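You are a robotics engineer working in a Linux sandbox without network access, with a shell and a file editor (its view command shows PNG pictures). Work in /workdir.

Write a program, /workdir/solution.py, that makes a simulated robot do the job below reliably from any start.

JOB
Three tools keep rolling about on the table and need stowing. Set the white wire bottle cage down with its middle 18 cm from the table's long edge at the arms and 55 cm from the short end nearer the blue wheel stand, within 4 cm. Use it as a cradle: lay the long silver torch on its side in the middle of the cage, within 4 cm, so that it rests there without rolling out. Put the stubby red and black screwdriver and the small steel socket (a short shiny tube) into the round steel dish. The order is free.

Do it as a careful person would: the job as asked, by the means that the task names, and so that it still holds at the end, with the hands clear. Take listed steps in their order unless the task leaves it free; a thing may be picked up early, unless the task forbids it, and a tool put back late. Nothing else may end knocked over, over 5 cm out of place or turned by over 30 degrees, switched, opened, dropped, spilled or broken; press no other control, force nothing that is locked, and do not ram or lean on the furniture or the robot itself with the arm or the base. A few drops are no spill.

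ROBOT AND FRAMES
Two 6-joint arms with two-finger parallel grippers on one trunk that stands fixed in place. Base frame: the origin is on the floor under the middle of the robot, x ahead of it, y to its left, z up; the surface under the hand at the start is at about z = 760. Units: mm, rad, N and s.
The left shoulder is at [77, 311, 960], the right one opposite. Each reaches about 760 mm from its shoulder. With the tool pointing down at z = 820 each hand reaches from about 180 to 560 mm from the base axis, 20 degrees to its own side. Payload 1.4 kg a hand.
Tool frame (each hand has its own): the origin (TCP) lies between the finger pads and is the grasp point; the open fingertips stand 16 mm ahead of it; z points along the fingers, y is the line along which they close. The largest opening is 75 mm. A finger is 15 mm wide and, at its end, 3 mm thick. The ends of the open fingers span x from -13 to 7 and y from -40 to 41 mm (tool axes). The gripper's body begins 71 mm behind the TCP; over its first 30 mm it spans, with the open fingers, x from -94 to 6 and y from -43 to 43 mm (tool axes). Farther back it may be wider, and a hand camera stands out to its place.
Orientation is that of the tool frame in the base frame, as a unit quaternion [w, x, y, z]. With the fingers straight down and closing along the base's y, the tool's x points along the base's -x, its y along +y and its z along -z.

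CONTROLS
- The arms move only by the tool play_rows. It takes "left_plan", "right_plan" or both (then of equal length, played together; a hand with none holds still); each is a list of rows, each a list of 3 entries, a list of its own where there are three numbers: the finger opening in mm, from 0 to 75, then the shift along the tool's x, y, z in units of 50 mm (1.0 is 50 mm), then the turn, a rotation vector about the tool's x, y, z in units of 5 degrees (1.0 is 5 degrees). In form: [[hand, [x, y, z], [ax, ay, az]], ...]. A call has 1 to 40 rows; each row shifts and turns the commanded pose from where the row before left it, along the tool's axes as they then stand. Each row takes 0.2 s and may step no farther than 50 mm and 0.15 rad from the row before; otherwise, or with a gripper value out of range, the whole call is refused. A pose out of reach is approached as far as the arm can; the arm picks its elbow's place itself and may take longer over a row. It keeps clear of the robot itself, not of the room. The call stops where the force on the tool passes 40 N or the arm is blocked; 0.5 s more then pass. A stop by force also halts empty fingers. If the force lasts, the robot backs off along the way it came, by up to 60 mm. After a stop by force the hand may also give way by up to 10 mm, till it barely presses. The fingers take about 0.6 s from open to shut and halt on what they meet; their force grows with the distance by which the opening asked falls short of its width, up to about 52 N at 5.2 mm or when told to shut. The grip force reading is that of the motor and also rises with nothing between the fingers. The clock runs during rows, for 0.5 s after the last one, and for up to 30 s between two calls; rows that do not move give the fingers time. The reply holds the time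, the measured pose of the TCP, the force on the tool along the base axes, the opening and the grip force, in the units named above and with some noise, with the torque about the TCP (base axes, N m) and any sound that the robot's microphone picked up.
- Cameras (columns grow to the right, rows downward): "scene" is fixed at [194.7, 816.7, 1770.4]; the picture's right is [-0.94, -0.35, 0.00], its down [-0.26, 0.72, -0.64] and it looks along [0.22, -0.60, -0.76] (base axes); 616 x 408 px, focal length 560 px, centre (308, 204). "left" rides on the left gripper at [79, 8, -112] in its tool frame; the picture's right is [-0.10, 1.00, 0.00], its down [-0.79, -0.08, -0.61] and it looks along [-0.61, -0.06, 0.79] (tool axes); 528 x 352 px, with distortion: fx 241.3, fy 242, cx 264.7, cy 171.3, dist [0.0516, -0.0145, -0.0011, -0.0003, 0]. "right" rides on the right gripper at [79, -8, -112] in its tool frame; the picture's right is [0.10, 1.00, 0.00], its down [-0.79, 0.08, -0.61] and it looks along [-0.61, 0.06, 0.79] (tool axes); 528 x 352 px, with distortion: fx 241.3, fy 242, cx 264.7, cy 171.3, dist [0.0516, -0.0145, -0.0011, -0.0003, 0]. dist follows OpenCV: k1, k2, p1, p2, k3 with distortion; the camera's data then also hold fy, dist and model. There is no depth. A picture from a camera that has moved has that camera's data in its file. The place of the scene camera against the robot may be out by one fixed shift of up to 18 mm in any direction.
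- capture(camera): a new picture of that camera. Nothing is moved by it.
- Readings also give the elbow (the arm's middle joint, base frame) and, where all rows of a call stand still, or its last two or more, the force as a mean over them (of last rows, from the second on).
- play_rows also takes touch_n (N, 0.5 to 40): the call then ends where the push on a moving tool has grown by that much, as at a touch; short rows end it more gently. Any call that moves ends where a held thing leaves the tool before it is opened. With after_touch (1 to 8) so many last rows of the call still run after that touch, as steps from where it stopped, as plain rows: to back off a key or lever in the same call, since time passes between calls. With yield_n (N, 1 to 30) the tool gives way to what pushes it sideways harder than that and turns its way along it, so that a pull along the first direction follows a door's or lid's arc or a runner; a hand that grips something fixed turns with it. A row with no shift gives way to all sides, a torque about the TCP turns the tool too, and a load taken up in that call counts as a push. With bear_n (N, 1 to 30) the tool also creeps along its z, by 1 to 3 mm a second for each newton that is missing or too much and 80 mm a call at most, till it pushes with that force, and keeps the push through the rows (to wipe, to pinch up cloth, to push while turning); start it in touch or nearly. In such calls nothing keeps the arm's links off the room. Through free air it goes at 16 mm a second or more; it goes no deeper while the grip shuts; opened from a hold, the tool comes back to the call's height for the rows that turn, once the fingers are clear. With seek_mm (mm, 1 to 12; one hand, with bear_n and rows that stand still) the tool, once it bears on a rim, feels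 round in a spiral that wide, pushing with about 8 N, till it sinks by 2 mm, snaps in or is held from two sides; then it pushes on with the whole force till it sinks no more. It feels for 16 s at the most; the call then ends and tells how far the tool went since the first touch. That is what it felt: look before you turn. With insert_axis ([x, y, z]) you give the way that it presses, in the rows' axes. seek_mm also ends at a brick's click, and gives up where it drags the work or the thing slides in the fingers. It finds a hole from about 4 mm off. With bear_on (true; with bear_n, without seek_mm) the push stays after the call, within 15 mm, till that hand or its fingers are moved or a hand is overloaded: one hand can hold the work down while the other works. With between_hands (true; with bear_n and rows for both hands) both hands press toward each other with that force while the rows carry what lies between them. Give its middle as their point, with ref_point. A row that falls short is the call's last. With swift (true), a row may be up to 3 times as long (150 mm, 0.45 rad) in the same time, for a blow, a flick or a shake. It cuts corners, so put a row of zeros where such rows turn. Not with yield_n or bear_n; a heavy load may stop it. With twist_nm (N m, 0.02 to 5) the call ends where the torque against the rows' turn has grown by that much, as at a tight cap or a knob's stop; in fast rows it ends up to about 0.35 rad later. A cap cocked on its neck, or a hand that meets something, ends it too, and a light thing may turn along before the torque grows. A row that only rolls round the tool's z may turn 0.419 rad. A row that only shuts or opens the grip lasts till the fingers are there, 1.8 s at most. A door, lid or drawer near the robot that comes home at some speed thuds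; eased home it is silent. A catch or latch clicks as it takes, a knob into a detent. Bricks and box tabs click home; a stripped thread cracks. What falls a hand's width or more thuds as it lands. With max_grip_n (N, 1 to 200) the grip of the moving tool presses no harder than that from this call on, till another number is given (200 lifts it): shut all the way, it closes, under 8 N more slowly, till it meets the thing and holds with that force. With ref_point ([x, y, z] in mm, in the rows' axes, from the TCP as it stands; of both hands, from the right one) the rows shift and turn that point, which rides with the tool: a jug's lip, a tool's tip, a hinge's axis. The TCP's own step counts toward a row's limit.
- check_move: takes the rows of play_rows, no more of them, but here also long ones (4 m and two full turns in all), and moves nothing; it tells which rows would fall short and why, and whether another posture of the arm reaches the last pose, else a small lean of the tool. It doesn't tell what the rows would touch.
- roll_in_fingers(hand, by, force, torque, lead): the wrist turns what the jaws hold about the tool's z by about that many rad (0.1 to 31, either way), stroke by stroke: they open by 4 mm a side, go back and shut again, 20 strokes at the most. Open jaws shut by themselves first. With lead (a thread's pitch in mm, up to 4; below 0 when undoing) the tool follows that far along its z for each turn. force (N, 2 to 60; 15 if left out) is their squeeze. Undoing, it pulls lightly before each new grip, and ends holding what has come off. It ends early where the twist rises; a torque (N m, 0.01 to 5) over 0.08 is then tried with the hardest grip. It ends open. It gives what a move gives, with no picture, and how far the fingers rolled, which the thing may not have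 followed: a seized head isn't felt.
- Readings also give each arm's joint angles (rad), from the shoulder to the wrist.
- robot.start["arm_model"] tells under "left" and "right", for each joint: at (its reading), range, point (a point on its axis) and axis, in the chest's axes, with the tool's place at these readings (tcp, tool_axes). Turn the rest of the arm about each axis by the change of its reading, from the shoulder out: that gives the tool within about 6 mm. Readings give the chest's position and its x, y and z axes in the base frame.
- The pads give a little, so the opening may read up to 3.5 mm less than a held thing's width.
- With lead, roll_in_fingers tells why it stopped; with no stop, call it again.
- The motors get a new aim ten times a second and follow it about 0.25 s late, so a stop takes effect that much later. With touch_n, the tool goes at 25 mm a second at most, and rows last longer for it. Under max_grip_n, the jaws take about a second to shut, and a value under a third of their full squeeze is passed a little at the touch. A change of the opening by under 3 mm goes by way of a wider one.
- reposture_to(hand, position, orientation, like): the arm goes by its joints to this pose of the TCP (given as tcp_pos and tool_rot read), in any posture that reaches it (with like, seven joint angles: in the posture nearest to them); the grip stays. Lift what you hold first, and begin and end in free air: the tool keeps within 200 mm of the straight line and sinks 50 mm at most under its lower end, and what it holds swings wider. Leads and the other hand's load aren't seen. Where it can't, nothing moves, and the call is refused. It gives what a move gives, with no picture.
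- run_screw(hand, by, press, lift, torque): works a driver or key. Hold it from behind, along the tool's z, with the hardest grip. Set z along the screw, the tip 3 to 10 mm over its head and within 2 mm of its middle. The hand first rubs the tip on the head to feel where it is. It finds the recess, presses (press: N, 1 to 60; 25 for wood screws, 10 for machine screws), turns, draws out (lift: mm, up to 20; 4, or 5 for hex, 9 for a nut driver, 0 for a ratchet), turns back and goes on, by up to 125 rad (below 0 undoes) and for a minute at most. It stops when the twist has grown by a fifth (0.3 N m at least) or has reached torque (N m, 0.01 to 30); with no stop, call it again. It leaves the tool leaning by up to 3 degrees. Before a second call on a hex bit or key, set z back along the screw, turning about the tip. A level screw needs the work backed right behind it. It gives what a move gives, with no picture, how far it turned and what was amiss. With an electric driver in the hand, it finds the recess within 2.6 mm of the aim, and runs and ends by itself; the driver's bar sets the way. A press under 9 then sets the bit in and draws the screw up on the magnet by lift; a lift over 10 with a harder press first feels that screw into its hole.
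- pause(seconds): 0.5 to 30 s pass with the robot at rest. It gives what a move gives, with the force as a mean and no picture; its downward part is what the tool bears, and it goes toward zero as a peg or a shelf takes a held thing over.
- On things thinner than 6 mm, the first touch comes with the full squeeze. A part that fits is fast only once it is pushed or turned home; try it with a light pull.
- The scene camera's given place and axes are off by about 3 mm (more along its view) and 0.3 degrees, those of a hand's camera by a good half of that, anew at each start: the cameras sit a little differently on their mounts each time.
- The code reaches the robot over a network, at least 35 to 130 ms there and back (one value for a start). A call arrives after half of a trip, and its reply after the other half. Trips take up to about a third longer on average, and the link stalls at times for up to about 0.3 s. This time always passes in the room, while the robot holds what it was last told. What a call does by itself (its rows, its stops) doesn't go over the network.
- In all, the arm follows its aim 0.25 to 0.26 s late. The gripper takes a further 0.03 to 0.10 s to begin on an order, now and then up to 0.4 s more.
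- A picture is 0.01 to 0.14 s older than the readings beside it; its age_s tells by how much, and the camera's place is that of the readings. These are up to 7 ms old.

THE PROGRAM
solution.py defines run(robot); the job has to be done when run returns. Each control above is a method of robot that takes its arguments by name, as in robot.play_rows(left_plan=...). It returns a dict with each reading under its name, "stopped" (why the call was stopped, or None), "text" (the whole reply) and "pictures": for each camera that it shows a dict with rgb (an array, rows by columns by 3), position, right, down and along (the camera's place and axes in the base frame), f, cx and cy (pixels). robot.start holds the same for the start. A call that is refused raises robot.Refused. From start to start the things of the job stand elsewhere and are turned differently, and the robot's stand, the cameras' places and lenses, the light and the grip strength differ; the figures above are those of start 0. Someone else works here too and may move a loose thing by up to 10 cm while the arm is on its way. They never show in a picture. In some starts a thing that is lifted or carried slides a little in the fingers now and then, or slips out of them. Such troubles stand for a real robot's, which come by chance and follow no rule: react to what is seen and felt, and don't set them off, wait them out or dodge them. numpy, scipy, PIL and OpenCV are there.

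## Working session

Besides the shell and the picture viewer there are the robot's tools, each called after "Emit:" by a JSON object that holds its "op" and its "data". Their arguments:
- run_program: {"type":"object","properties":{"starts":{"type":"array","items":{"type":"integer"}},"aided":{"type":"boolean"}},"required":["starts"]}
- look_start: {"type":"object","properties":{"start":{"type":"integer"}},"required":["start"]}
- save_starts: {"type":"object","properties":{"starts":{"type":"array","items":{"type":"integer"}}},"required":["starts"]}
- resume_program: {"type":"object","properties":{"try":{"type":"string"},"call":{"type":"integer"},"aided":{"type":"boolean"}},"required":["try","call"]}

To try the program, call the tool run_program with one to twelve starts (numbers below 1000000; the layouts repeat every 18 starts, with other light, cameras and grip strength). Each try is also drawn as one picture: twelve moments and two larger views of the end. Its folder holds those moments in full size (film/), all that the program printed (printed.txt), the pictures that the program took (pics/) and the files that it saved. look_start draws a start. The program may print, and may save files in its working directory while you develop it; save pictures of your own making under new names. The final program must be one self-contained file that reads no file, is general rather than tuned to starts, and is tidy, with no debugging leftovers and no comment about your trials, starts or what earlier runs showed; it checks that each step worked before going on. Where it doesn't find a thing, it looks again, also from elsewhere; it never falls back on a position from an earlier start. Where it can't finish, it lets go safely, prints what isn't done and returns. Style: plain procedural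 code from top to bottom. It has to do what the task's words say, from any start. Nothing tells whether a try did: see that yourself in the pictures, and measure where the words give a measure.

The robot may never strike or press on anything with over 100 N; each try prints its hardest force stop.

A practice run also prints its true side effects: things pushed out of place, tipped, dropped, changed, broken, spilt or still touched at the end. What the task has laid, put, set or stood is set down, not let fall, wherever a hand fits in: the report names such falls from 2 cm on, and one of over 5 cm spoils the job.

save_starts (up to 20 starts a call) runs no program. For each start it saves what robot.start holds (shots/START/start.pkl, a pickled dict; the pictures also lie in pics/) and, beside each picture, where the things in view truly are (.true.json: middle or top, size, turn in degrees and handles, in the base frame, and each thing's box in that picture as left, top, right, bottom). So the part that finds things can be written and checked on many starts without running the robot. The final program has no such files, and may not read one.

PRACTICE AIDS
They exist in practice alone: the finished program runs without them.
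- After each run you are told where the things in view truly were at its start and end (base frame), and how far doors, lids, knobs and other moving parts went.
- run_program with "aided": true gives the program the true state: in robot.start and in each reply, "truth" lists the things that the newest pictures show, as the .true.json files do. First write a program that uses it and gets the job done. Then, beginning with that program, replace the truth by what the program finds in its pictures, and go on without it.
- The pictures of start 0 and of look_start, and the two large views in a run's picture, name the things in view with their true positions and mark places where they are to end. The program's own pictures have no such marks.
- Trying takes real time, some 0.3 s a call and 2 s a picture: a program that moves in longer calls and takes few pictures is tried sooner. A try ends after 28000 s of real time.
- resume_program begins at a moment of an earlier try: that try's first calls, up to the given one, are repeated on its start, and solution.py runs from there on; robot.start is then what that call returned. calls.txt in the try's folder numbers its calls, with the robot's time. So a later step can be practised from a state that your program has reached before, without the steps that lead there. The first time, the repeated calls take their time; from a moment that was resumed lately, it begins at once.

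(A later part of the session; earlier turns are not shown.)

```bash
cd /workdir && cat src/e_body.py src/f_shapes.py src/g_plan.py
```

```text
# ---------------------------------------------------------------- the robot's body

FINGER_Z = np.array([-71.0, -53.0, -45.0, -36.0, -25.0, -12.0, 0.0, 16.0])
FINGER_BACK = np.array([-94.0, -94.0, -94.0, -64.0, -46.0, -32.0, -20.0, -7.0])
FINGER_THICK = np.array([25.0, 23.5, 20.0, 16.5, 12.0, 6.8, 4.8, 3.0])
FINGER_FRONT = 7.0
PALM = np.array([[-94.0, -46.0, -101.0], [7.0, 46.0, -58.0]])
MOTOR = np.array([[-78.0, -34.0, -215.0], [-10.0, 34.0, -101.0]])
CAMERA_ARM = np.array([[-10.0, -24.0, -146.0], [106.0, 24.0, -104.0]])
BEAM = np.array([[-82.0, -434.0, 792.0], [165.0, 434.0, 858.0]])
MAST = np.array([[-95.0, -45.0, 0.0], [0.0, 45.0, 2000.0]])
ARM_FEET = [np.array([[15.0, y - 45, 858.0], [105.0, y + 45, 1000.0]]) for y in (300, -300)]


def read_pose(hand):
    reading = STATE["reading"]
    return (np.array(reading[hand + "_tcp_pos"], float),
            Rotation.from_quat(np.roll(reading[hand + "_tool_rot"], -1)).as_matrix())


def read_joints(hand):
    return np.delete(STATE["reading"][hand + "_joint angles"], 2)


def true_joints(hand):
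    return read_joints(hand) + STATE["offset"][hand] + sag(read_joints(hand))


def as_read(hand, q):
    return q - STATE["offset"][hand] - sag(q)


def tool_pose(hand):
    return forward(hand, true_joints(hand))


def finger_gap(hand):
    return STATE["reading"][hand + "_finger_gap"]


def box_corners(box):
    return np.array([[x, y, z] for x in box[:, 0] for y in box[:, 1] for z in box[:, 2]])


def box_distance(points, box):
    beyond = np.maximum(box[0] - points, points - box[1])
    return np.linalg.norm(np.maximum(beyond, 0), axis=-1) + np.minimum(beyond.max(-1), 0)


def behind_beam(hand, tool, points):
    """Which points the beam that carries the arms hides from a hand's camera."""
    eye = carry(tool, STATE["mount"][hand][0])
    return box_distance(np.linspace(eye, points, 40), BEAM).min(0) < 8


def hand_solids(opening):
    """Corner points of the two fingers, the palm, the motor and the camera, in tool axes."""
    front, inner = np.full(len(FINGER_Z), FINGER_FRONT), np.full(len(FINGER_Z), opening / 2)
    finger = np.vstack([np.c_[x, y, FINGER_Z] for x in (front, FINGER_BACK) for y in (inner, inner + FINGER_THICK)])
    return [finger, finger * [1, -1, 1], box_corners(PALM), box_corners(MOTOR), box_corners(CAMERA_ARM)]


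def arm_solids(hand, q):
    joints, cube = arm_points(hand, q), box_corners(np.array([[-42.0] * 3, [42.0] * 3]))
    return [np.vstack([a + cube, b + cube]) for a, b in zip(joints, joints[1:])]


def arm_balls(hand, q):
    """The arm's links as rows of (x, y, z, radius)."""
    joints = arm_points(hand, q)
    points = np.vstack([np.linspace(a, b, 5) for a, b in zip(joints, joints[1:])])
    return np.c_[points, np.full(len(points), 52.0)]


def hand_distance(points, opening):
    """Distance of points, in tool axes, from the hand."""
    x, y, z = points[:, 0], np.abs(points[:, 1]) - opening / 2, points[:, 2]
    beyond = np.c_[np.maximum(x - FINGER_FRONT, 0.7 * (np.interp(z, FINGER_Z, FINGER_BACK) - x)),
                   np.maximum(-y, 0.93 * (y - np.interp(z, FINGER_Z, FINGER_THICK))),
                   np.maximum(z - FINGER_Z[-1], FINGER_Z[0] - z)]
    finger = np.linalg.norm(np.maximum(beyond, 0), axis=1) + np.minimum(beyond.max(1), 0)
    return np.min([finger] + [box_distance(points, box) for box in (PALM, MOTOR, CAMERA_ARM)], axis=0)



# ---------------------------------------------------------------- the things
#
# The torch, the screwdriver and the socket have their own x along their axis, with the origin in
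# the middle. The cage and the dish have theirs on the table under their middle, with z up.

THINGS = ("dish", "screwdriver", "torch", "cage", "socket")
HOLDER = {"screwdriver": "dish", "socket": "dish", "torch": "cage"}
WIRE = 2.5
CAGE_WING = np.array([[-36, 8.5, 4.5], [-53, 11.7, 6], [-59.5, 25.1, 14], [-60.6, 37.8, 34], [-51.4, 39.5, 47],
                      [-28, 37.9, 56], [5.5, 35.3, 62], [42, 33.2, 65.5], [58.5, 35.9, 62], [69.3, 39.3, 44.5],
                      [69.5, 31, 19.5], [60, 13, 6], [37.5, 8, 4], [1.5, 8.5, 3.5], [-29.5, 8, 3.5]])
CAGE_TOE = np.array([[-45, 8, 5.5], [-60, 8, 6], [-68.5, 8, 9.5], [-73, 8.5, 23.5], [-71, 0, 42.5]])
# A straight wire rolls between the fingers, so the cage is held by a flat bend: its point, its normal and a cost.
CAGE_BENDS = [((-72, 0, 33), (1, 0, -0.07), 0.0),
              ((60, 37, 58), (-0.2, 1, 0.09), 0.8), ((60, -37, 58), (0.2, 1, -0.09), 0.8),
              ((-53, 39, 45), (0.22, 1, -0.27), 1.2), ((-53, -39, 45), (-0.22, 1, 0.27), 1.2)]
DISH_FLOOR, DISH_FLOOR_RADIUS, DISH_RIM, DISH_RIM_RADIUS = 14.0, 62.0, 42.0, 73.5
PROFILE = {"torch": np.array([[-82, 14.5], [24, 14.5], [41, 22], [82, 22]]),
           "screwdriver": np.array([[-46, 6], [-43, 13], [-37, 17], [-20, 16.5], [-5, 12.5], [6, 13], [7, 2.7], [47, 2.7]]),
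           "socket": np.array([[-14, 9.0], [14, 9]])}
RESTS = {"cage": [(np.zeros(3), np.eye(3)), (4.2 * Z, turn(X, 0.545)), (4.2 * Z, turn(X, -0.545))],
         "dish": [(np.zeros(3), np.eye(3))],
         "torch": [(19.6 * Z, turn(Y, -0.061))],
         "screwdriver": [(13.6 * Z, turn(Y, 0.1))],
         "socket": [(14 * Z, turn(Y, -np.pi / 2)), (9 * Z, np.eye(3))]}


def bent_wire(knots, step):
    """Points and directions along a wire and along its mirror image in y."""
    length = np.r_[0, np.cumsum(np.linalg.norm(np.diff(knots, axis=0), axis=1))]
    curve, at = CubicSpline(length, knots), np.linspace(0, length[-1], int(length[-1] / step))
    return [np.vstack([part, part * [1, -1, 1]]) for part in (curve(at), curve(at, 1))]


def cage_wires(step):
    return [np.vstack(parts) for parts in zip(bent_wire(CAGE_WING, step), bent_wire(CAGE_TOE, step))]


def circle(radius, count):
    angles = np.arange(count) * 2 * np.pi / count
    return radius * np.c_[np.cos(angles), np.sin(angles), np.zeros(count)]


def skin(name):
    """Points on a thing's surface; on the cage, along the middle of its wires."""
    if name == "cage":
        return cage_wires(4.0)[0]
    if name == "dish":
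        wall = np.linspace([DISH_FLOOR_RADIUS, DISH_FLOOR], [DISH_RIM_RADIUS, DISH_RIM], 3)
        return np.vstack([circle(radius, 90) + height * Z for radius, height in wall])
    along, radius = PROFILE[name].T
    return np.vstack([np.roll(circle(np.interp(x, along, radius), 12), 1, axis=1) + x * X
                      for x in np.linspace(along[0], along[-1], int(np.ptp(along) / 6) + 1)])


SKIN = {name: skin(name) for name in RESTS}


def resting(name, x, y, yaw, rest=0, floor=0.0):
    return shifted(compose(lying(x, y, yaw), RESTS[name][rest]), floor * Z)


def floor_at(name, places):
    """How far above the table a thing would rest at these places, be they in the cage or the dish."""
    holder = STATE["things"].get(HOLDER.get(name))
    if holder is None:
        return np.zeros(places.shape[:-1])
    radius, height = (42.0, 4.0) if name == "torch" else (DISH_FLOOR_RADIUS, DISH_FLOOR)
    return height * (np.linalg.norm(places[..., :2] - holder[0][:2], axis=-1) < radius)


def settled(name, pose):
    """The way of resting that is nearest to a pose."""
    rests = [resting(name, *pose[0][:2], heading(pose[1][:, 0]), rest, floor_at(name, pose[0]))
             for rest in range(len(RESTS[name]))]
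    if name == "cage":
        return min(rests, key=lambda rest: abs(rest[1][2, 1] - pose[1][2, 1]))
    return min(rests, key=lambda rest: stands_upright(rest) != stands_upright(pose))


def stands_upright(pose):
    return abs(pose[1][2, 0]) > 0.7


def holds(name, pose):
    """Where a thing may be pinched: a point, the line along which the fingers close, how far ahead
    of the TCP the point is to lie, the width there, a cost for a poor hold, and how the thing turns
    as the fingers shut. The light cage tilts till the pinched bend lies flat between them."""
    axis = pose[1][:, 0]
    if name == "cage":
        tilts = [(bend, angle) for bend in CAGE_BENDS for angle in (0.0, 0.25, 0.5) if bend[0][1] or not angle]
        tilts = [(*bend, angle, turn(axis, -angle * np.sign(bend[0][1]))) for bend, angle in tilts]
        return [(carry(pose, np.array(point)), side * tilt @ pose[1] @ unit(np.array(normal)), 0.0, 2 * WIRE,
                 cost + 2 * angle, tilt) for point, normal, cost, angle, tilt in tilts for side in (1, -1)]
    places = {"torch": [(66.0, 2.0, 44.0, 0.0), (66.0, 8.0, 44.0, 0.5), (75.0, 2.0, 44.0, 0.3), (-22.0, 6.0, 29.0, 1.0)],
              "screwdriver": [(-26.0, 5.0, 34.0, 0.0), (0.0, 6.0, 26.0, 0.8), (24.0, 8.0, 5.4, 2.0)],
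              "socket": [(0.0, 7.0 if stands_upright(pose) else 10.0, 18.0, 0.0)]}[name]
    across = unit(np.cross(axis, X if stands_upright(pose) else Z))
    return [(pose[0] + at * axis, turn(axis, roll) @ across, *rest, np.eye(3))
            for at, *rest in places for roll in np.radians(np.arange(0, 360, 12))]


def wire_holds(pose):
    """Holds on any wire of the cage, as from holds; they will do to drag it by."""
    points, directions = cage_wires(14.0)
    return [(carry(pose, point), pose[1] @ turn(unit(along), roll) @ unit(np.cross(along, point)), 0.0, 2 * WIRE, 0.0, np.eye(3))
            for point, along in zip(points, directions) if point[2] > 25 for roll in np.radians(np.arange(0, 360, 20))]


# ---------------------------------------------------------------- clearance and planning

CLUTTER_FROM, CLUTTER_HEIGHT = 300.0, 45.0
PARKED = np.array([-0.6, 0.05, 1.65, 1.34, np.pi / 2, 0.0])
STAND_OFF = 90.0
FINGER_PLAY = (30.0, 19.0, 10.0)
TOE_CLEARANCE = 12.0
LAST_LOOK = {"cage": 60.0, "torch": 50.0, "screwdriver": 42.0, "socket": 42.0}
HOVER = {"cage": 35.0, "torch": 75.0, "screwdriver": 45.0, "socket": 45.0}
BODY_SKIN = np.vstack([np.stack(np.meshgrid(*[np.linspace(a, b, int((b - a) / 25) + 2) for a, b in box.T]), -1)
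                       .reshape(-1, 3) for box in (PALM, MOTOR, CAMERA_ARM)])


def other(hand):
    return "left" if hand == "right" else "right"


def joint_room(hand, q):
    """How far the nearest joint is from its limit; a nearly straight elbow counts as one."""
    if q is None:
        return -1.0
    read = as_read(hand, q)
    return min((read - JOINT_LOW).min(), (JOINT_HIGH - read).min(), read[2] - FOREARM_BEND - 0.25)


def scenery(things):
    """The things' surfaces as one cloud of points."""
    return np.vstack([carry(pose, SKIN[name]) for name, pose in things.items()] + [-1000 * Z])


def known_things(*without):
    return {name: pose for name, pose in STATE["things"].items() if name not in without}


def in_dish(point):
    dish = STATE["things"].get("dish")
    return dish is not None and np.linalg.norm((point - dish[0])[:2]) < DISH_FLOOR_RADIUS


def gaps(hand, q, opening, points, rival):
    """Free space round the hand: above the table, to the things, to the robot and to the clutter."""
    tool = forward(hand, q)
    body = carry(tool, BODY_SKIN)
    fingers = carry(tool, np.vstack(hand_solids(opening)[:2]))
    both, arm = np.vstack([body, fingers]), arm_balls(hand, q)[5:]
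    local = carry(inverse(tool), points[np.linalg.norm(points - tool[0] + 50 * tool[1][:, 2], axis=1) < 190])
    robot = min(*[box_distance(both, box).min() for box in (BEAM, MAST, *ARM_FEET)],
                *[(box_distance(arm[:, :3], box) - arm[:, 3]).min() for box in (BEAM, MAST)],
                rival.query(np.vstack([both[::4], arm[:, :3]]))[0].min() - 90)
    corner, _, inward = STATE["table"]
    clutter = np.maximum(CLUTTER_FROM - (body[:, :2] - corner) @ inward, body[:, 2] - TABLE_Z - CLUTTER_HEIGHT)
    return np.array([min(fingers[:, 2].min() - DISH_FLOOR * in_dish(tool[0]), body[:, 2].min() - 12) - TABLE_Z,
                     hand_distance(local, opening).min() - WIRE if len(local) else 100.0, robot, clutter.min()])


def arm_tree(hand, q):
    return cKDTree(np.vstack([arm_balls(hand, q)[:, :3], carry(forward(hand, q), BODY_SKIN[::6])]))


PARKED_ARM = {hand: arm_tree(hand, PARKED) for hand in SIDE}


def load_gaps(name, pose, tree):
    """Free space round a thing: above the table, to the other things and to the robot."""
    points = carry(pose, SKIN[name])
    return np.array([points[:, 2].min() - TABLE_Z, tree.query(points[::2], distance_upper_bound=80)[0].min(),
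                     box_distance(points, BEAM).min()]).clip(max=80)


def backed_off(tool, distance):
    return shifted(tool, -distance * tool[1][:, 2])


def posture_cost(hand, tool, rise):
    """How awkward it is to work at a pose and to come and go there; infinite out of reach."""
    room = joint_room(hand, solve_joints(hand, tool))
    if room > 0.06:
        room = min([room] + [joint_room(hand, solve_joints(hand, pose)) + 0.03
                             for pose in (backed_off(tool, STAND_OFF), shifted(tool, rise * Z))])
    if room < 0.06:
        return np.inf
    return np.arccos(-tool[1][2, 2].clip(-1, 1)) ** 2 + 2 * tool[1][2, 1] ** 2 + 8 * max(0.35 - room, 0) ** 2


def crowding_cost(hand, way, opening, points):
    """How tight it is for the hand along a row of poses; infinite where it would touch."""
    least = np.full(4, np.inf)
    for tool in way:
        q = solve_joints(hand, tool)
        if q is None:
            return np.inf
        least = np.minimum(least, gaps(hand, q, opening, points, PARKED_ARM[other(hand)]))
        if (least < [1.0, 2.0, 6.0, 0.0]).any():
            return np.inf
    return np.sum([0.4, 3.0, 1.0, 0.5] * np.maximum(1 - least / [5.0, 13.0, 25.0, 20.0], 0) ** 2)


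def grasps(pose, pinches):
    """Tool poses that pinch a thing, each with the thing's pose once held, the width and the cost of that hold."""
    for point, y, ahead, width, cost, tilt in pinches:
        for pitch in np.radians(np.arange(-60, 61, 10)):
            z = turn(y, pitch) @ unit(y * y[2] - Z + 1e-9)
            if z[2] < -0.4 and abs(y[2]) < 0.9:
                yield (point - ahead * z, np.c_[np.cross(y, z), y, z]), compose((point, tilt), shifted(pose, -point)), width, cost


def tool_poses(name, goal, grip):
    """Tool poses that bring a held thing to its goal. A round thing may be spun about its axis."""
    if name not in PROFILE:
        return [compose(goal, inverse(grip))]
    axis, poses = goal[1][:, 0], []
    if stands_upright(goal):
        return [compose((goal[0], turn(axis, a) @ goal[1]), inverse(grip)) for a in np.radians(np.arange(0, 360, 30))]
    closing = compose(goal, inverse(grip))[1][:, 1]
    for across in (unit(np.cross(Z, axis)), unit(np.cross(axis, Z))):
        spin = np.arctan2(np.cross(closing, across) @ axis, closing @ across)
        for lean in (0.0, -0.15, 0.15, -0.3, 0.3):
            poses.append(compose((goal[0], turn(axis, spin + lean) @ goal[1]), inverse(grip)))
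    return [pose for pose in poses if pose[1][2, 2] < -0.4]


def floor_clearance(tool, width):
    """The few mm by which a tool has to stay higher to keep its fingertips off the table or the dish's floor."""
    lowest = carry(tool, np.vstack(hand_solids(width + FINGER_PLAY[-1])[:2]))[:, 2].min()
    return np.clip(TABLE_Z + DISH_FLOOR * in_dish(tool[0]) + 2.0 - lowest, 0.0, 8.0)


def way_in(pick, tool, height):
    """The pose from which a held thing is lowered; the torch's tail has to pass the cage's toe hook."""
    if pick["name"] == "torch":
        tool = shifted(tool, np.interp(height, [12, 26], [0, TOE_CLEARANCE]) * tool[1] @ pick["grip"][1][:, 0])
    return shifted(tool, height * Z)


def best_opening(pick, tool, pose, others):
    """The cost of lifting or lowering a thing at its pose and of coming or going with open fingers,
    and the opening that suits the place best."""
    hand, width = pick["hand"], pick["width"]
    holding_cost = crowding_cost(hand, [way_in(pick, tool, rise) for rise in (12, 25, 40)], width, others)
    points = np.vstack([others, carry(pose, SKIN[pick["name"]])])
    way, best = [backed_off(tool, back) for back in (0, 12, 25, 45, STAND_OFF)], (np.inf, width + FINGER_PLAY[-1])
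    for play in FINGER_PLAY:
        if best[0] > 0.1 and holding_cost < np.inf:
            best = min(best, (crowding_cost(hand, way, width + play, points), width + play))
    return max(best[0], holding_cost), best[1]


def repeat_cost(hand, tool):
    """A grasp that has been tried in vain gives way to a different one."""
    apart = [pose_gap(tool, pick["tool"]) for pick in STATE["tried"] if pick["hand"] == hand]
    return sum(max(1.5 - shift / 50 - 1.5 * angle, 0) for shift, angle in apart)


def pick_options(name, pinches=None):
    """All ways to grasp a thing, the cheapest first."""
    pose, others, options = STATE["things"][name], scenery(known_things(name)), []
    for tool, held, width, lever in grasps(pose, pinches or holds(name, pose)):
        for hand in SIDE:
            pick = {"name": name, "hand": hand, "tool": tool, "grip": compose(inverse(tool), held), "width": width}
            cost = lever + posture_cost(hand, tool, HOVER[name] / 2)
            if cost < np.inf:
                crowding, opening = best_opening(pick, tool, pose, others)
                if crowding < np.inf:
                    blind = sum(behind_beam(hand, backed_off(tool, back), pose[0]) for back in (STAND_OFF, LAST_LOOK[name]))
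                    options.append({**pick, "opening": opening, "cost": cost + crowding + blind + repeat_cost(hand, tool)})
    return sorted(options, key=lambda option: option["cost"])


def effort(start, end):
    shift, angle = pose_gap(start, end)
    return min(shift, HOVER["torch"] + 25) / 200 + 0.15 * angle


def best_place(pick, goals, others, bound=np.inf):
    """The cheapest way under the bound to set a grasped thing down at one of the goals, which are
    pairs of cost and pose: (cost, tool pose, opening), or None."""
    name, best = pick["name"], None
    options = [(cost + posture_cost(pick["hand"], tool, HOVER[name]) + effort(pick["tool"], tool), tool)
               for cost, goal in goals if cost < bound for tool in tool_poses(name, goal, pick["grip"])]
    for cost, tool in sorted(options, key=lambda option: option[0]):
        if cost >= bound:
            break
        rise = floor_clearance(tool, pick["width"])
        cost, tool = cost + rise / 4, shifted(tool, rise * Z)
        crowding, opening = best_opening(pick, tool, compose(tool, pick["grip"]), others)
        if cost + crowding < bound:
            bound, best = cost + crowding, (cost + crowding, tool, opening)
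    return best


def best_move(picks, goals, others, patience=40):
    """The cheapest pick that also lets the thing be set down: (whole cost, pick), or None."""
    best, floor = None, min([cost for cost, _ in goals] + [np.inf])
    for pick in picks:
        bound = best[0] if best else np.inf
        if pick["cost"] + floor >= bound or patience == 0:
            break
        place = best_place(pick, goals, others, bound - pick["cost"])
        if place:
            best = pick["cost"] + place[0], pick
        patience -= best is not None
    return best


# ---------------------------------------------------------------- where the things are to go

TORCH_IN_CAGE = np.array([21.0, 0.0, 25.5]), turn(Y, -0.04)
SECOND_MOVE = 2.5


def cage_goal():
    return table_point(GOAL_FROM_END, GOAL_FROM_EDGE)


def torch_goals(cage):
    """The torch's place in a cage, unless its head would come down on something else."""
    goal, others = compose(cage, TORCH_IN_CAGE), cKDTree(scenery(known_things("torch", "cage")))
    gap = load_gaps("torch", shifted(goal, TOE_CLEARANCE * cage[1][:, 0]), others)[1]
    return [(3 * max(1 - gap / 22, 0) ** 2, goal)] if gap > 6 else []


def torch_move(cage, picks):
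    return best_move(picks, torch_goals(cage), scenery({**known_things("torch"), "cage": cage}), 25)


def cage_goals():
    """The cage at its place, turned so that the torch can be laid in afterwards, or at least nearer to that."""
    others = cKDTree(scenery(known_things("cage")))
    picks = pick_options("torch") if "torch" in STATE["things"] else []
    goals, torch_costs = [], []
    for yaw in np.radians(np.arange(0, 360, 12)):
        spots = []
        for shift in np.vstack([np.zeros(3), circle(18.0, 6)]):
            cage = lying(*(cage_goal() + shift[:2]), yaw)
            gap = load_gaps("cage", cage, others)[1]
            if gap > 6:
                spots.append((np.linalg.norm(shift) / 20 + 3 * max(1 - gap / 30, 0) ** 2, cage))
        if spots:
            goals.append(min(spots, key=lambda spot: spot[0]))
            torch_costs.append((torch_move(goals[-1][1], picks) or [20.0])[0])
    return [(cost + min(torch_cost + (SECOND_MOVE + pose_gap(cage, turned)[1]) * (turned is not cage)
                        for torch_cost, (_, turned) in zip(torch_costs, goals)), cage) for cost, cage in goals]


def dish_goals(name, upright):
    """Places on the dish's floor, clear of its wall and of what lies in it."""
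    middle, others = STATE["things"]["dish"][0], cKDTree(scenery(known_things(name)))
    if name == "screwdriver":
        poses = [resting(name, *(middle + turn(Z, yaw) @ [5, side, 0])[:2], yaw, 0, DISH_FLOOR)
                 for yaw in np.radians(np.arange(0, 360, 20)) for side in (-13, 13)]
    elif upright:
        poses = [resting(name, *(middle + shift)[:2], 0, 0, DISH_FLOOR) for shift in circle(29.0, 10)]
    else:
        poses = [resting(name, *(middle + shift)[:2], yaw, 1, DISH_FLOOR)
                 for shift in circle(29.0, 6) for yaw in np.radians(np.arange(0, 360, 45))]
    spaces = [load_gaps(name, pose, others)[1] for pose in poses]
    return [(2 * max(1 - gap / 16, 0) ** 2, pose) for gap, pose in zip(spaces, poses) if gap > 3]


def spare_goals(name, pose):
    """Free places on the table, clear of the cage's goal, for a thing that can't go to its own at once."""
    taken = np.r_[cage_goal(), TABLE_Z] + np.vstack([circle(radius, 40) for radius in (30, 70, 100)])
    others = cKDTree(np.vstack([scenery(known_things(name))] + [taken] * (name != "cage")))
    rest = int(name == "socket" and not stands_upright(pose))
    goals = []
    for from_end in range(250, 1100, 50):
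        for from_edge in (110, 150, 190):
            spot = table_point(from_end, from_edge)
            far = np.linalg.norm(spot - pose[0][:2])
            stretch = min(abs(np.linalg.norm(spot - root[0][:2]) - 400) for root in READ_ROOT.values())
            goals += [(far / 200 + stretch / 100, resting(name, *spot, yaw, rest))
                      for yaw in np.radians(np.arange(0, 360, 20)) if far < 350]
    return [(cost, goal) for cost, goal in goals if load_gaps(name, goal, others)[1] > 28]


def nearer_goals(name, pose):
    """Places to which a thing can be dragged in a straight line, the cheaper the nearer to an arm."""
    others, (corner, _, inward), goals = cKDTree(scenery(known_things(name))), STATE["table"], []
    for pull in circle(120.0, 24):
        goal = shifted(pose, pull)
        depth = (carry(goal, SKIN[name])[:, :2] - corner) @ inward
        gap = min(load_gaps(name, between(pose, goal, share), others)[1] for share in (0.3, 0.6, 1.0))
        if gap > 12 and 25 < depth.min() and depth.max() < CLUTTER_FROM - 25:
            goals.append((min(np.linalg.norm(goal[0] - root[0]) for root in READ_ROOT.values()) / 30, goal))
    return goals


def goals_of(name, pose):
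    if name == "cage":
        return cage_goals()
    if name == "torch":
        return torch_goals(STATE["things"]["cage"])
    return dish_goals(name, stands_upright(pose))
```

```bash
cd /workdir && cat src/h_move.py src/i_see.py
```

```text
# ---------------------------------------------------------------- moving

FRICTION = np.array([0.004, 0.008, 0.006, 0.006, 0.003, 0.005])


class Mishap(Exception):
    """A step has not gone as planned."""


def attempt(step):
    """Do a step and tell whether it went as planned."""
    try:
        step()
    except Mishap as mishap:
        print(f"Trouble: {mishap}.")
        return False
    return True


def pose_gap(a, b):
    return np.linalg.norm(a[0] - b[0]), np.linalg.norm(rotvec(a[1].T @ b[1]))


def are_alike(a, b):
    return (np.array(pose_gap(a, b)) < [25.0, 0.3]).all()


def between(a, b, share):
    return a[0] + share * (b[0] - a[0]), a[1] @ turn(rotvec(a[1].T @ b[1]), share)


def capped(vector, length):
    return vector * min(1, length / (np.linalg.norm(vector) + 1e-9))


def within_range(hand, pose, q):
    """A pose to aim at, or the nearest that the joints allow; q is a posture close to it."""
    exact = solve_joints(hand, pose, READ_ROOT[hand])
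    return forward(hand, np.clip(q if exact is None else exact, JOINT_LOW + 0.015, JOINT_HIGH - 0.015), READ_ROOT[hand])


def send(hand, path, lead=1.0):
    """Play rows through joint angles as the arm reads them; tells why the arm stopped, if it did.
    The soft arm trails its aim, so the aim keeps its present lead, within bounds, and a joint that
    turns back is driven through its friction."""
    start, slack, aims = read_joints(hand), STATE["slack"][hand], [STATE["aim"][hand]]
    now = forward(hand, start, READ_ROOT[hand])
    most = lead * max(16.0, 0.035 * np.linalg.norm(now[0] - READ_ROOT[hand][0]))
    ahead = capped(aims[0][0] - now[0], most), turn(capped(rotvec(aims[0][1] @ now[1].T), 0.06 * lead), 1.0)
    taken = np.zeros(6)
    for before, q in zip([start] + list(path), path):
        taken = np.where(np.abs(q - before) > 0.002, np.sign(q - before) * FRICTION - slack, taken)
        pose = forward(hand, q + taken, READ_ROOT[hand])
        last, aim = aims[-1], within_range(hand, (pose[0] + ahead[0], ahead[1] @ pose[1]), q)
        count = int(np.max(np.divide(pose_gap(last, aim), [48, 0.145]))) + 1
        aims += [between(last, aim, k / count) for k in range(1, count + 1)]
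    steps = [compose(inverse(a), b) for a, b in zip(aims, aims[1:])]
    rows = [[float(STATE["opening"][hand]), (shift / 50).tolist(), (np.degrees(rotvec(rot)) / 5).tolist()]
            for shift, rot in steps]
    for first in range(0, len(rows), 40):
        try:
            STATE["reading"] = STATE["robot"].play_rows(**{hand + "_plan": rows[first:first + 40]})
        except STATE["robot"].Refused as refusal:
            raise Mishap(f"a move was refused: {refusal}")
        if STATE["reading"]["stopped"] or "out of reach" in STATE["reading"]["text"]:
            STATE["aim"][hand], STATE["slack"][hand] = read_pose(hand), np.zeros(6)
            return STATE["reading"]["stopped"] or "out of reach"
        STATE["aim"][hand] = aims[min(first + 40, len(rows))]
    STATE["slack"][hand] = np.clip(slack + taken + path[-1] - read_joints(hand), -FRICTION, FRICTION)
    return None


def glide(hand, tool, step=20.0):
    """Move the tool in a straight line."""
    start = tool_pose(hand)
    shift, angle = pose_gap(start, tool)
    count = int(max(shift / step, angle / 0.08)) + 1
    path = [solve_joints(hand, between(start, tool, k / count)) for k in range(1, count + 1)]
    if any(q is None for q in path):
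        raise Mishap("a pose is out of reach")
    return send(hand, [as_read(hand, q) for q in path])


def reach(hand, tool, step=20.0):
    """Move straight to a pose and take up what friction leaves of the way; tells how far off the tool stays."""
    for tolerance in (1.6, 1.6, 2.0, 2.5, 3.0, 3.5):
        stop = glide(hand, tool, step)
        shift, angle = pose_gap(tool_pose(hand), tool)
        if stop or max(shift, 100 * angle) < tolerance:
            break
    return shift


def set_fingers(hand, opening):
    if opening != STATE["opening"][hand]:
        STATE["opening"][hand] = opening
        send(hand, [read_joints(hand)] * 2)


def joint_path(hand, start, end, bow, haste, step):
    """Joint angles from start to end, bowed out in the middle and eased at both ends.
    With a haste over 1, the arm is there before the wrist has done rolling."""
    count = 2
    while True:
        time = np.arange(count + 1)[:, None] / count
        left = (1 - time + 0.5 * np.sin(2 * np.pi * time) / (2 * np.pi)).clip(0) ** np.r_[[haste] * 5, 1]
        path = end - left * (end - start) + np.sin(np.pi * time) * bow
        poses = [forward(hand, q) for q in path]
        shift, angle = np.max([pose_gap(a, b) for a, b in zip(poses, poses[1:])], axis=0)
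        excess = max(shift / step, angle / (step * 0.0033))
        if excess <= 1:
            return path
        count = int(count * excess) + 1


def path_shapes():
    """Pairs of bow and haste, the plainest first."""
    chance = np.random.default_rng(0)
    lifts = [np.array([0, -a, b * a, (1 - b) * a, 0, 0]) for a in (0, 0.05, 0.1, 0.16, 0.24, 0.35) for b in (0, 0.6, -0.6)]
    return ([(lift, haste) for lift in lifts[2:] for haste in (1, 2.5, 6)]
            + [(lifts[k % len(lifts)] + chance.normal(0, 0.05 + k / 400, 6), 1) for k in range(200)])


def overhang(load, path):
    """By how much a path takes a load needlessly near the table's edge."""
    depth = [inside_table(carry(forward(load["hand"], q), load["grip"][0])) for q in path]
    return min(35.0, depth[0], depth[-1]) - min(depth)


def route(hand, end, load):
    """A path to the joint angles that keeps clear of everything, or that comes no nearer than its ends.
    A load stays over the table as far as can be."""
    start, rival = true_joints(hand), arm_tree(other(hand), true_joints(other(hand)))
    points = scenery(known_things(load and load["name"]))
    tree, opening = cKDTree(points), max(finger_gap(hand), STATE["opening"][hand])

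    def room(q):
        found = np.r_[gaps(hand, q, opening, points, rival), 100 * joint_room(hand, q)]
        return np.r_[found, load_gaps(load["name"], compose(forward(hand, q), load["grip"]), tree)] if load else found

    wanted = [20, 14, 15, 20, 3, 22, 14, 12] if load else [80, 25, 20, 30, 3]
    needed, clear = np.minimum(wanted, np.minimum(room(start), room(end)) - 2), []
    for bow, haste in path_shapes():
        path = joint_path(hand, start, end, bow, haste, 26.0 if load else 36.0)
        if all((room(q) >= needed).all() for q in path[1:-1]):
            if not load or overhang(load, path) < 8:
                return path[1:]
            clear.append(path)
    if not clear:
        raise Mishap("no clear way")
    return min(clear, key=lambda path: overhang(load, path))[1:]


def travel(hand, end, load=None):
    """Go through free air to the given joint angles."""
    if end is None:
        raise Mishap("a pose is out of reach")
    if not load:
        STATE["opening"][hand] = 75.0
    stop = send(hand, [as_read(hand, q) for q in route(hand, end, load)])
    if stop:
        raise Mishap(f"stopped on the way: {stop}")


def park(hand):
    if np.abs(true_joints(hand) - PARKED).max() > 0.2:
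        travel(hand, PARKED)


def vantage(points, near=None, shun=(), distances=(220.0, 280.0, 360.0)):
    """The hand and the joint angles for a good look at some points, from another side than the shunned
    places. With near, a hand and its joint angles, that hand looks from a like posture."""
    load, middle, options = STATE["load"], points.mean(0), []
    for hand in [near[0]] if near else SIDE:
        mount, like = STATE["mount"][hand], near[1] if near else true_joints(hand)
        eye = {**STATE["lens"][hand], "pose": mount}
        free = masked(eye, own_solids(finger_gap(hand) if load else 75.0) + load_solids((np.zeros(3), np.eye(3))))
        radial = heading(middle - READ_ROOT[hand][0])
        turns = [turn(Z, radial + swing) @ turn(Y, lean) @ DOWN
                 for swing in np.radians(np.arange(-100, 101, 20)) for lean in np.radians(np.arange(-40, 31, 10))]
        for rot in turns + [forward(hand, like)[1]]:
            for sight in ([0, -0.35, 1], [0, -0.15, 1], [-0.55, -0.35, 1], [0.55, -0.35, 1]):
                way = rot @ mount[1] @ unit(np.array(sight))
                for distance in distances:
                    tool = middle - distance * way - rot @ mount[0], rot
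                    q = solve_joints(hand, tool)
                    if joint_room(hand, q) > 0.12:
                        seen = np.mean(sample(free, project(eye, carry(inverse(tool), points))[None])
                                       * ~behind_beam(hand, tool, points))
                        alike = sum(max(way @ unit(middle - place) - 0.8, 0) for place in shun)
                        options.append((6 * (1 - seen) + 3 * (np.arccos(-way[2]) - 0.35) ** 2 + distance / 150
                                        + 0.4 * abs(sight[0]) + (0.7 if near else 0.2) * np.abs(q - like).max()
                                        + 15 * alike, hand, q))
    cloud = scenery(STATE["things"])
    for _, hand, q in sorted(options, key=lambda option: option[0]):
        if (gaps(hand, q, 75.0, cloud, PARKED_ARM[other(hand)]) > [60, 25, 20, 30]).all():
            if not load or (load_gaps(load["name"], compose(forward(hand, q), load["grip"]), cKDTree(cloud)) > 20).all():
                return hand, q
    raise Mishap("no place to look from")


# ---------------------------------------------------------------- what a picture shows

def local_mean(image, weight, sigma):
    """Weighted mean round each pixel; where the weight is wanting it tends to the mean of the whole."""
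    def spread(layer):
        small = blur(cv2.resize(layer, None, fx=0.25, fy=0.25, interpolation=cv2.INTER_AREA), sigma / 4)
        return cv2.resize(small + 0.05 * small.mean(), layer.shape[::-1])
    return spread(image * weight) / (spread(weight) + 1e-9)


def mean_by_level(image, weight, level):
    """Weighted mean over the pixels of like brightness, since overexposed wood loses its colour."""
    sums, counts = [blur(np.bincount(level.ravel(), w.ravel(), 256), 2).ravel() for w in (image * weight, weight)]
    return ((sums + 3 * sums.sum() / counts.sum()) / (counts + 3))[level].astype(np.float32)


def add_cues(view):
    """How grey, red and black each pixel is against the wood round it, and the direction of edges."""
    smooth = blur(view["rgb"].astype(np.float32), 0.7)
    colour, level = np.log(smooth + 15), smooth.mean(2).astype(int)
    light, warm, red = colour.mean(2), colour[..., 0] - colour[..., 2], colour[..., 0] - colour[..., 1]
    rows, columns = view["shape"]
    spots = on_table(view["pose"], rays(view, np.mgrid[0:columns:4, 0:rows:4].T))
    table = (inside_table(spots) > 3) & (np.linalg.norm(spots - view["pose"][0][:2], axis=1) < 1500)
    table = view["free"] * cv2.resize(table.reshape(-1, (columns + 3) // 4).astype(np.float32), (columns, rows)) + 1e-6
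    wood = table * (light > np.percentile(light[table > table.max() / 2], 80) - 0.7)
    cool = np.median(warm[wood > wood.max() / 2]) - warm
    wood *= np.exp(-(cool / 0.05) ** 2 * (smooth[..., 0] < 252))
    for _ in range(2):
        cool = mean_by_level(warm, wood, level) - warm
        cool -= local_mean(cool, wood, 40)
        dark = local_mean(light, wood, 30) - light
        wood = table * np.exp(-(cool / 0.04) ** 2 - (dark / 0.35) ** 2)
    grey = np.maximum(cool / 0.12, (-dark - 0.06) / 0.1 * (smooth.min(2) > 240))
    black = (dark - 0.4) / 0.6
    red = (red - local_mean(red, wood, 60) - 0.15) / 0.3 * (colour[..., 1] - colour[..., 2] < 0.35)
    both = np.dstack([light, 2.5 * warm])
    gx, gy = cv2.Scharr(both, -1, 1, 0) / 32, cv2.Scharr(both, -1, 0, 1) / 32
    xx, xy, yy = [blur(layer.sum(2), 0.6) for layer in (gx * gx, gx * gy, gy * gy)]
    strength = xx + yy + 6 * local_mean(np.minimum(xx + yy, 0.03 ** 2), wood, 30) + 0.01 ** 2
    view["edge"] = np.dstack([xx - yy, 2 * xy]) / strength[..., None]
    view["paint"] = np.dstack([grey, black, red, blur((xx + yy) / strength, 1.0)]).clip(0, 1).astype(np.float32)


# ---------------------------------------------------------------- how the things look
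#
# A look is a table of probes. Each has a point, a direction, an offset across that direction as the
# camera sees it, two normals of which one must face the camera, and weights for an edge running in
# that direction and for grey, black, red and edges of any kind.

EDGE, GREY, BLACK, RED, BUSY = np.eye(5)


def probes(points, directions, weights, offset=0.0, normals=(0 * Z, 0 * Z)):
    count = len(points)
    columns = [points, directions, np.reshape(offset, (-1, 1)), *normals, np.array(weights) / count]
    return np.hstack([np.broadcast_to(column, (count, np.shape(column)[-1])) for column in columns])


def band(name, start, end, weights, across, beyond=0.0):
    """Probes on both sides of a stretch of a round thing, at a share of its radius."""
    along = np.linspace(start, end, int((end - start) / 7) + 2)
    radius = np.interp(along, *PROFILE[name].T) * across + beyond
    return probes(np.outer(np.tile(along, 2), X), X, weights, np.r_[radius, -radius])


def coat(name, start, end, weights):
    """Probes on the side of a stretch of a round thing that faces the camera."""
    along, out = np.linspace(start, end, int((end - start) / 8) + 2), np.roll(circle(1.0, 8), 1, axis=1)
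    points = np.vstack([x * X + 0.8 * np.interp(x, *PROFILE[name].T) * out for x in along])
    return probes(points, X, 2 * weights, 0.0, (np.tile(out, (len(along), 1)),) * 2)


def ring(along, radius, weights, slope=0.0, count=16):
    """Probes round a round thing; slope tells how far the surface beside them faces an end, from -1 to 1."""
    out = np.roll(circle(1.0, count), 1, axis=1)
    return probes(along * X + radius * out, np.cross(X, out), weights, 0.0, (out, slope * X + (1 - abs(slope)) * out))


def cage_look():
    points, directions = cage_wires(7.0)
    high = np.interp(points[:, 2], [6, 20], [0.4, 1.2])[:, None]
    beside = -0.4 * GREY - 0.35 * (EDGE + BLACK)
    return [probes(points, directions, high * weights, offset) for weights, offset in (
        (GREY - 0.5 * BLACK, 0.0), (0.6 * EDGE, WIRE), (0.6 * EDGE, -WIRE), (beside, 7.5), (beside, -7.5))]


def dish_look():
    out = circle(1.0, 48)
    inner_wall = (DISH_RIM_RADIUS - DISH_FLOOR_RADIUS) * Z - (DISH_RIM - DISH_FLOOR) * out
    return [probes(DISH_RIM_RADIUS * out + DISH_RIM * Z, np.cross(Z, out), 1.3 * EDGE),
            probes(DISH_FLOOR_RADIUS * out + DISH_FLOOR * Z, np.cross(Z, out), 0.7 * EDGE, 0.0, (inner_wall,) * 2)]


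def torch_look():
    switch = np.array([[x, y, 15.0] for x in (4, 7.5, 11) for y in (3, 6)])
    switch_ends = np.array([[x, y, 15.0] for x in (-1, 17) for y in (2, 4.5, 7)])
    return [band("torch", -78, 22, 0.85 * EDGE, 1.0), band("torch", 28, 79, 0.1 * EDGE, 1.0),
            ring(-81, 14.0, 0.3 * EDGE, -1), ring(81.5, 21.5, 0.85 * EDGE, 1), probes(switch, X, 0.2 * BLACK),
            probes(switch_ends, Y, 0.2 * EDGE), *[ring(x, 22.0, 0.07 * EDGE) for x in (53, 59, 65.5)],
            band("torch", 30, 76, 0.4 * GREY - 0.1 * BLACK, 0.3), band("torch", 42, 76, -0.15 * GREY - 0.25 * BLACK, 0.8),
            band("torch", -74, -10, 0.25 * GREY - 0.1 * EDGE, 0.3), band("torch", -74, -10, -0.2 * BLACK, 0.7),
            band("torch", -74, 78, -0.75 * GREY, 1.0, 4.0)]


def screwdriver_look():
    return [band("screwdriver", -36, 4, 0.45 * EDGE, 1.0), band("screwdriver", 12, 44, 0.3 * EDGE, 1.0),
            ring(-37, 17.0, 0.85 * EDGE), ring(-5, 12.5, 0.45 * EDGE), ring(6.5, 12.0, 0.45 * EDGE, 1),
            ring(-44, 9.0, 0.2 * RED, -0.6), coat("screwdriver", -43, -39, 0.35 * RED),
            coat("screwdriver", -2, 4, 0.55 * RED), coat("screwdriver", -31, -12, 0.25 * BLACK - 0.55 * RED),
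            band("screwdriver", 14, 30, 0.15 * BUSY, 0.0)]


def lying_socket_look():
    return [band("socket", -11, 11, 0.4 * EDGE, 1.0), ring(14, 9.0, 0.45 * EDGE, 1), ring(-14, 9.0, 0.45 * EDGE, -1),
            band("socket", -10, 10, 0.35 * GREY - 0.55 * BLACK + 0.2 * BUSY, 0.3),
            band("socket", -10, 10, -0.4 * GREY - 0.35 * BLACK, 0.7), band("socket", -16, 16, -0.35 * BUSY, 1.0, 16.0),
            probes(np.array([[x, y, 0] for x in (-24, 24) for y in (-8, 0, 8)]), Y, -0.2 * GREY)]


def socket_look():
    out = np.roll(circle(1.0, 16), 1, axis=1)
    return [ring(14, 9.0, 0.35 * EDGE, 1, 20), ring(14, 6.8, 0.35 * EDGE, 1, 20), ring(-14, 9.0, 0.8 * EDGE, -1),
            band("socket", -11, 11, 0.4 * EDGE, 1.0), band("socket", 13, 14, 0.1 * GREY + 0.15 * BLACK, 0.5),
            band("socket", -10, -3, 0.1 * GREY - 0.3 * BLACK, 0.4), probes(17 * out + 10 * X, np.cross(X, out), -0.2 * BUSY)]


LOOKS = {name: np.vstack(parts).astype(np.float32) for name, parts in (
    ("dish", dish_look()), ("screwdriver", screwdriver_look()), ("torch", torch_look()),
    ("cage", cage_look()), ("socket", socket_look()), ("lying socket", lying_socket_look()))}


def kind_of(name, pose):
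    return "lying socket" if name == "socket" and not stands_upright(pose) else name


def read_probes(view, look, places, turns):
    """For many poses, each probe's value, how fully it faces the camera and how much of that is unhidden."""
    eye = np.einsum("nj,njk->nk", view["pose"][0] - places, turns).astype(np.float32)
    to_camera = (turns.transpose(0, 2, 1) @ view["pose"][1]).astype(np.float32)
    sight = look[:, 0:3] - eye[:, None]
    across = np.cross(look[:, 3:6], sight)
    length, distance = [np.sqrt(np.einsum("nmk,nmk->nm", v, v)) + 1e-6 for v in (across, sight)]
    across /= length[..., None]
    pixels = pixels_of(view, (sight + look[:, 6:7] * across) @ to_camera)
    nx, ny = np.moveaxis(across @ to_camera[..., :2], -1, 0)
    cosine, sine = np.moveaxis(sample(view["edge"], pixels), -1, 0)
    edge = (cosine * (nx * nx - ny * ny) + 2 * sine * nx * ny) / (nx * nx + ny * ny + 1e-6)
    value = edge * look[:, 13] + np.einsum("nmk,mk->nm", sample(view["paint"], pixels), look[:, 14:])
    facing = np.minimum(*[np.einsum("nmk,mk->nm", sight, look[:, k:k + 3]) for k in (7, 10)]) <= 0
    facing = facing * np.clip(2.5 * length / distance - 0.6, 0.02, 1)
    return value, facing, facing * sample(view["free"], pixels)


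def fit(view, look, places, turns):
    """For many poses, how well a look fits the picture (about 1 at best), and what share of it is in view."""
    value, facing, seen = read_probes(view, look, places, turns)
    weight = look[:, 13:].clip(0).sum(1)
    share = seen @ weight / (facing @ weight)
    return (value * seen).sum(1) / (facing @ weight) / (0.75 * share + 0.25), share


def moved(pose, moves, pivot):
    """Poses shifted, and turned about a pivot, by rows of six numbers."""
    turns = Rotation.from_rotvec(moves[:, 3:]).as_matrix()
    return pivot + moves[:, :3] + turns @ (pose[0] - pivot), turns @ pose[1]


def climb(rate, middle):
    """The best rated row of numbers near this one, and its rate; a step of 1 is a usual one for each."""
    chance, size = np.random.default_rng(0), len(middle)
    spread = np.eye(size)
    for _ in range(3 + 2 * size):
        tried = middle + np.vstack([np.zeros(size), chance.normal(size=(20 * size, size))]) @ spread
        rates = rate(tried)
        best = np.argsort(-rates)[:4 * size]
        middle = tried[best[0]]
        spread = np.linalg.cholesky(0.7 * np.cov(tried[best].T) + 0.12 * spread.T @ spread).T
    return middle, rates[best[0]]


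def fit_at(view, name, pose):
    return np.ravel(fit(view, LOOKS[kind_of(name, pose)], pose[0][None], pose[1][None]))


def refine(view, name, pose, step, stiffness=0.0):
    """Slide a resting thing to where it fits best nearby; gives (fit, share in view, pose)."""
    look = LOOKS[kind_of(name, pose)]
    freedom = np.diag([step, step, 0, 0, 0, step / 50])[[0, 1] if is_round(name, pose) else [0, 1, 5]]

    def rate(tried):
        return fit(view, look, *moved(pose, tried @ freedom, pose[0]))[0] - stiffness * (tried ** 2).sum(1)

    (place,), (rot,) = moved(pose, climb(rate, np.zeros(len(freedom)))[0][None] @ freedom, pose[0])
    return *fit_at(view, name, (place, rot)), (place, rot)


def softened(view, sigma):
    return {**view, **{key: blur(view[key], sigma / 2 if view["camera"] == "scene" else sigma) for key in ("edge", "paint")}}


def is_round(name, pose):
    return name == "dish" or name == "socket" and stands_upright(pose)


def search(view, name, spots, rest):
    """The best few fits of a thing at rest near any of these spots, as from refine."""
    rough, home = softened(view, 2.3), resting(name, 0, 0, 0, rest)
    places = np.c_[spots, home[0][2] + floor_at(name, spots)]
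    if len(places):
        sight = view["pose"][0] - places
        places = places[(sample(cv2.dilate(view["free"], disc(10)), project(view, places)[None])[0] > 0.5)
                        & (sight[:, 2] > 0.4 * np.linalg.norm(sight, axis=1))]
    if len(places) == 0:
        return []
    look = LOOKS[kind_of(name, home)]
    look = look[::len(look) // 90 * 2 + 1]
    turns = [turn(Z, yaw) @ home[1] for yaw in np.radians([0] if is_round(name, home) else np.arange(0, 360, 12))]
    batches = np.array_split(places, len(places) // 1000 + 1)
    fits = np.array([np.concatenate([fit(rough, look, batch, np.broadcast_to(rot, (len(batch), 3, 3)))[0]
                                     for batch in batches]) for rot in turns])
    found = []
    for _ in range(3 if rest else 5):
        k, at = np.unravel_index(fits.argmax(), fits.shape)
        found.append(refine(view, name, (places[at], turns[k]), 3.0))
        alike = np.array([pose_gap((0, rot), (0, turns[k]))[1] < 0.5 for rot in turns])
        fits[np.ix_(alike, np.linalg.norm(places - places[at], axis=1) < 14)] = -1
    return found
```

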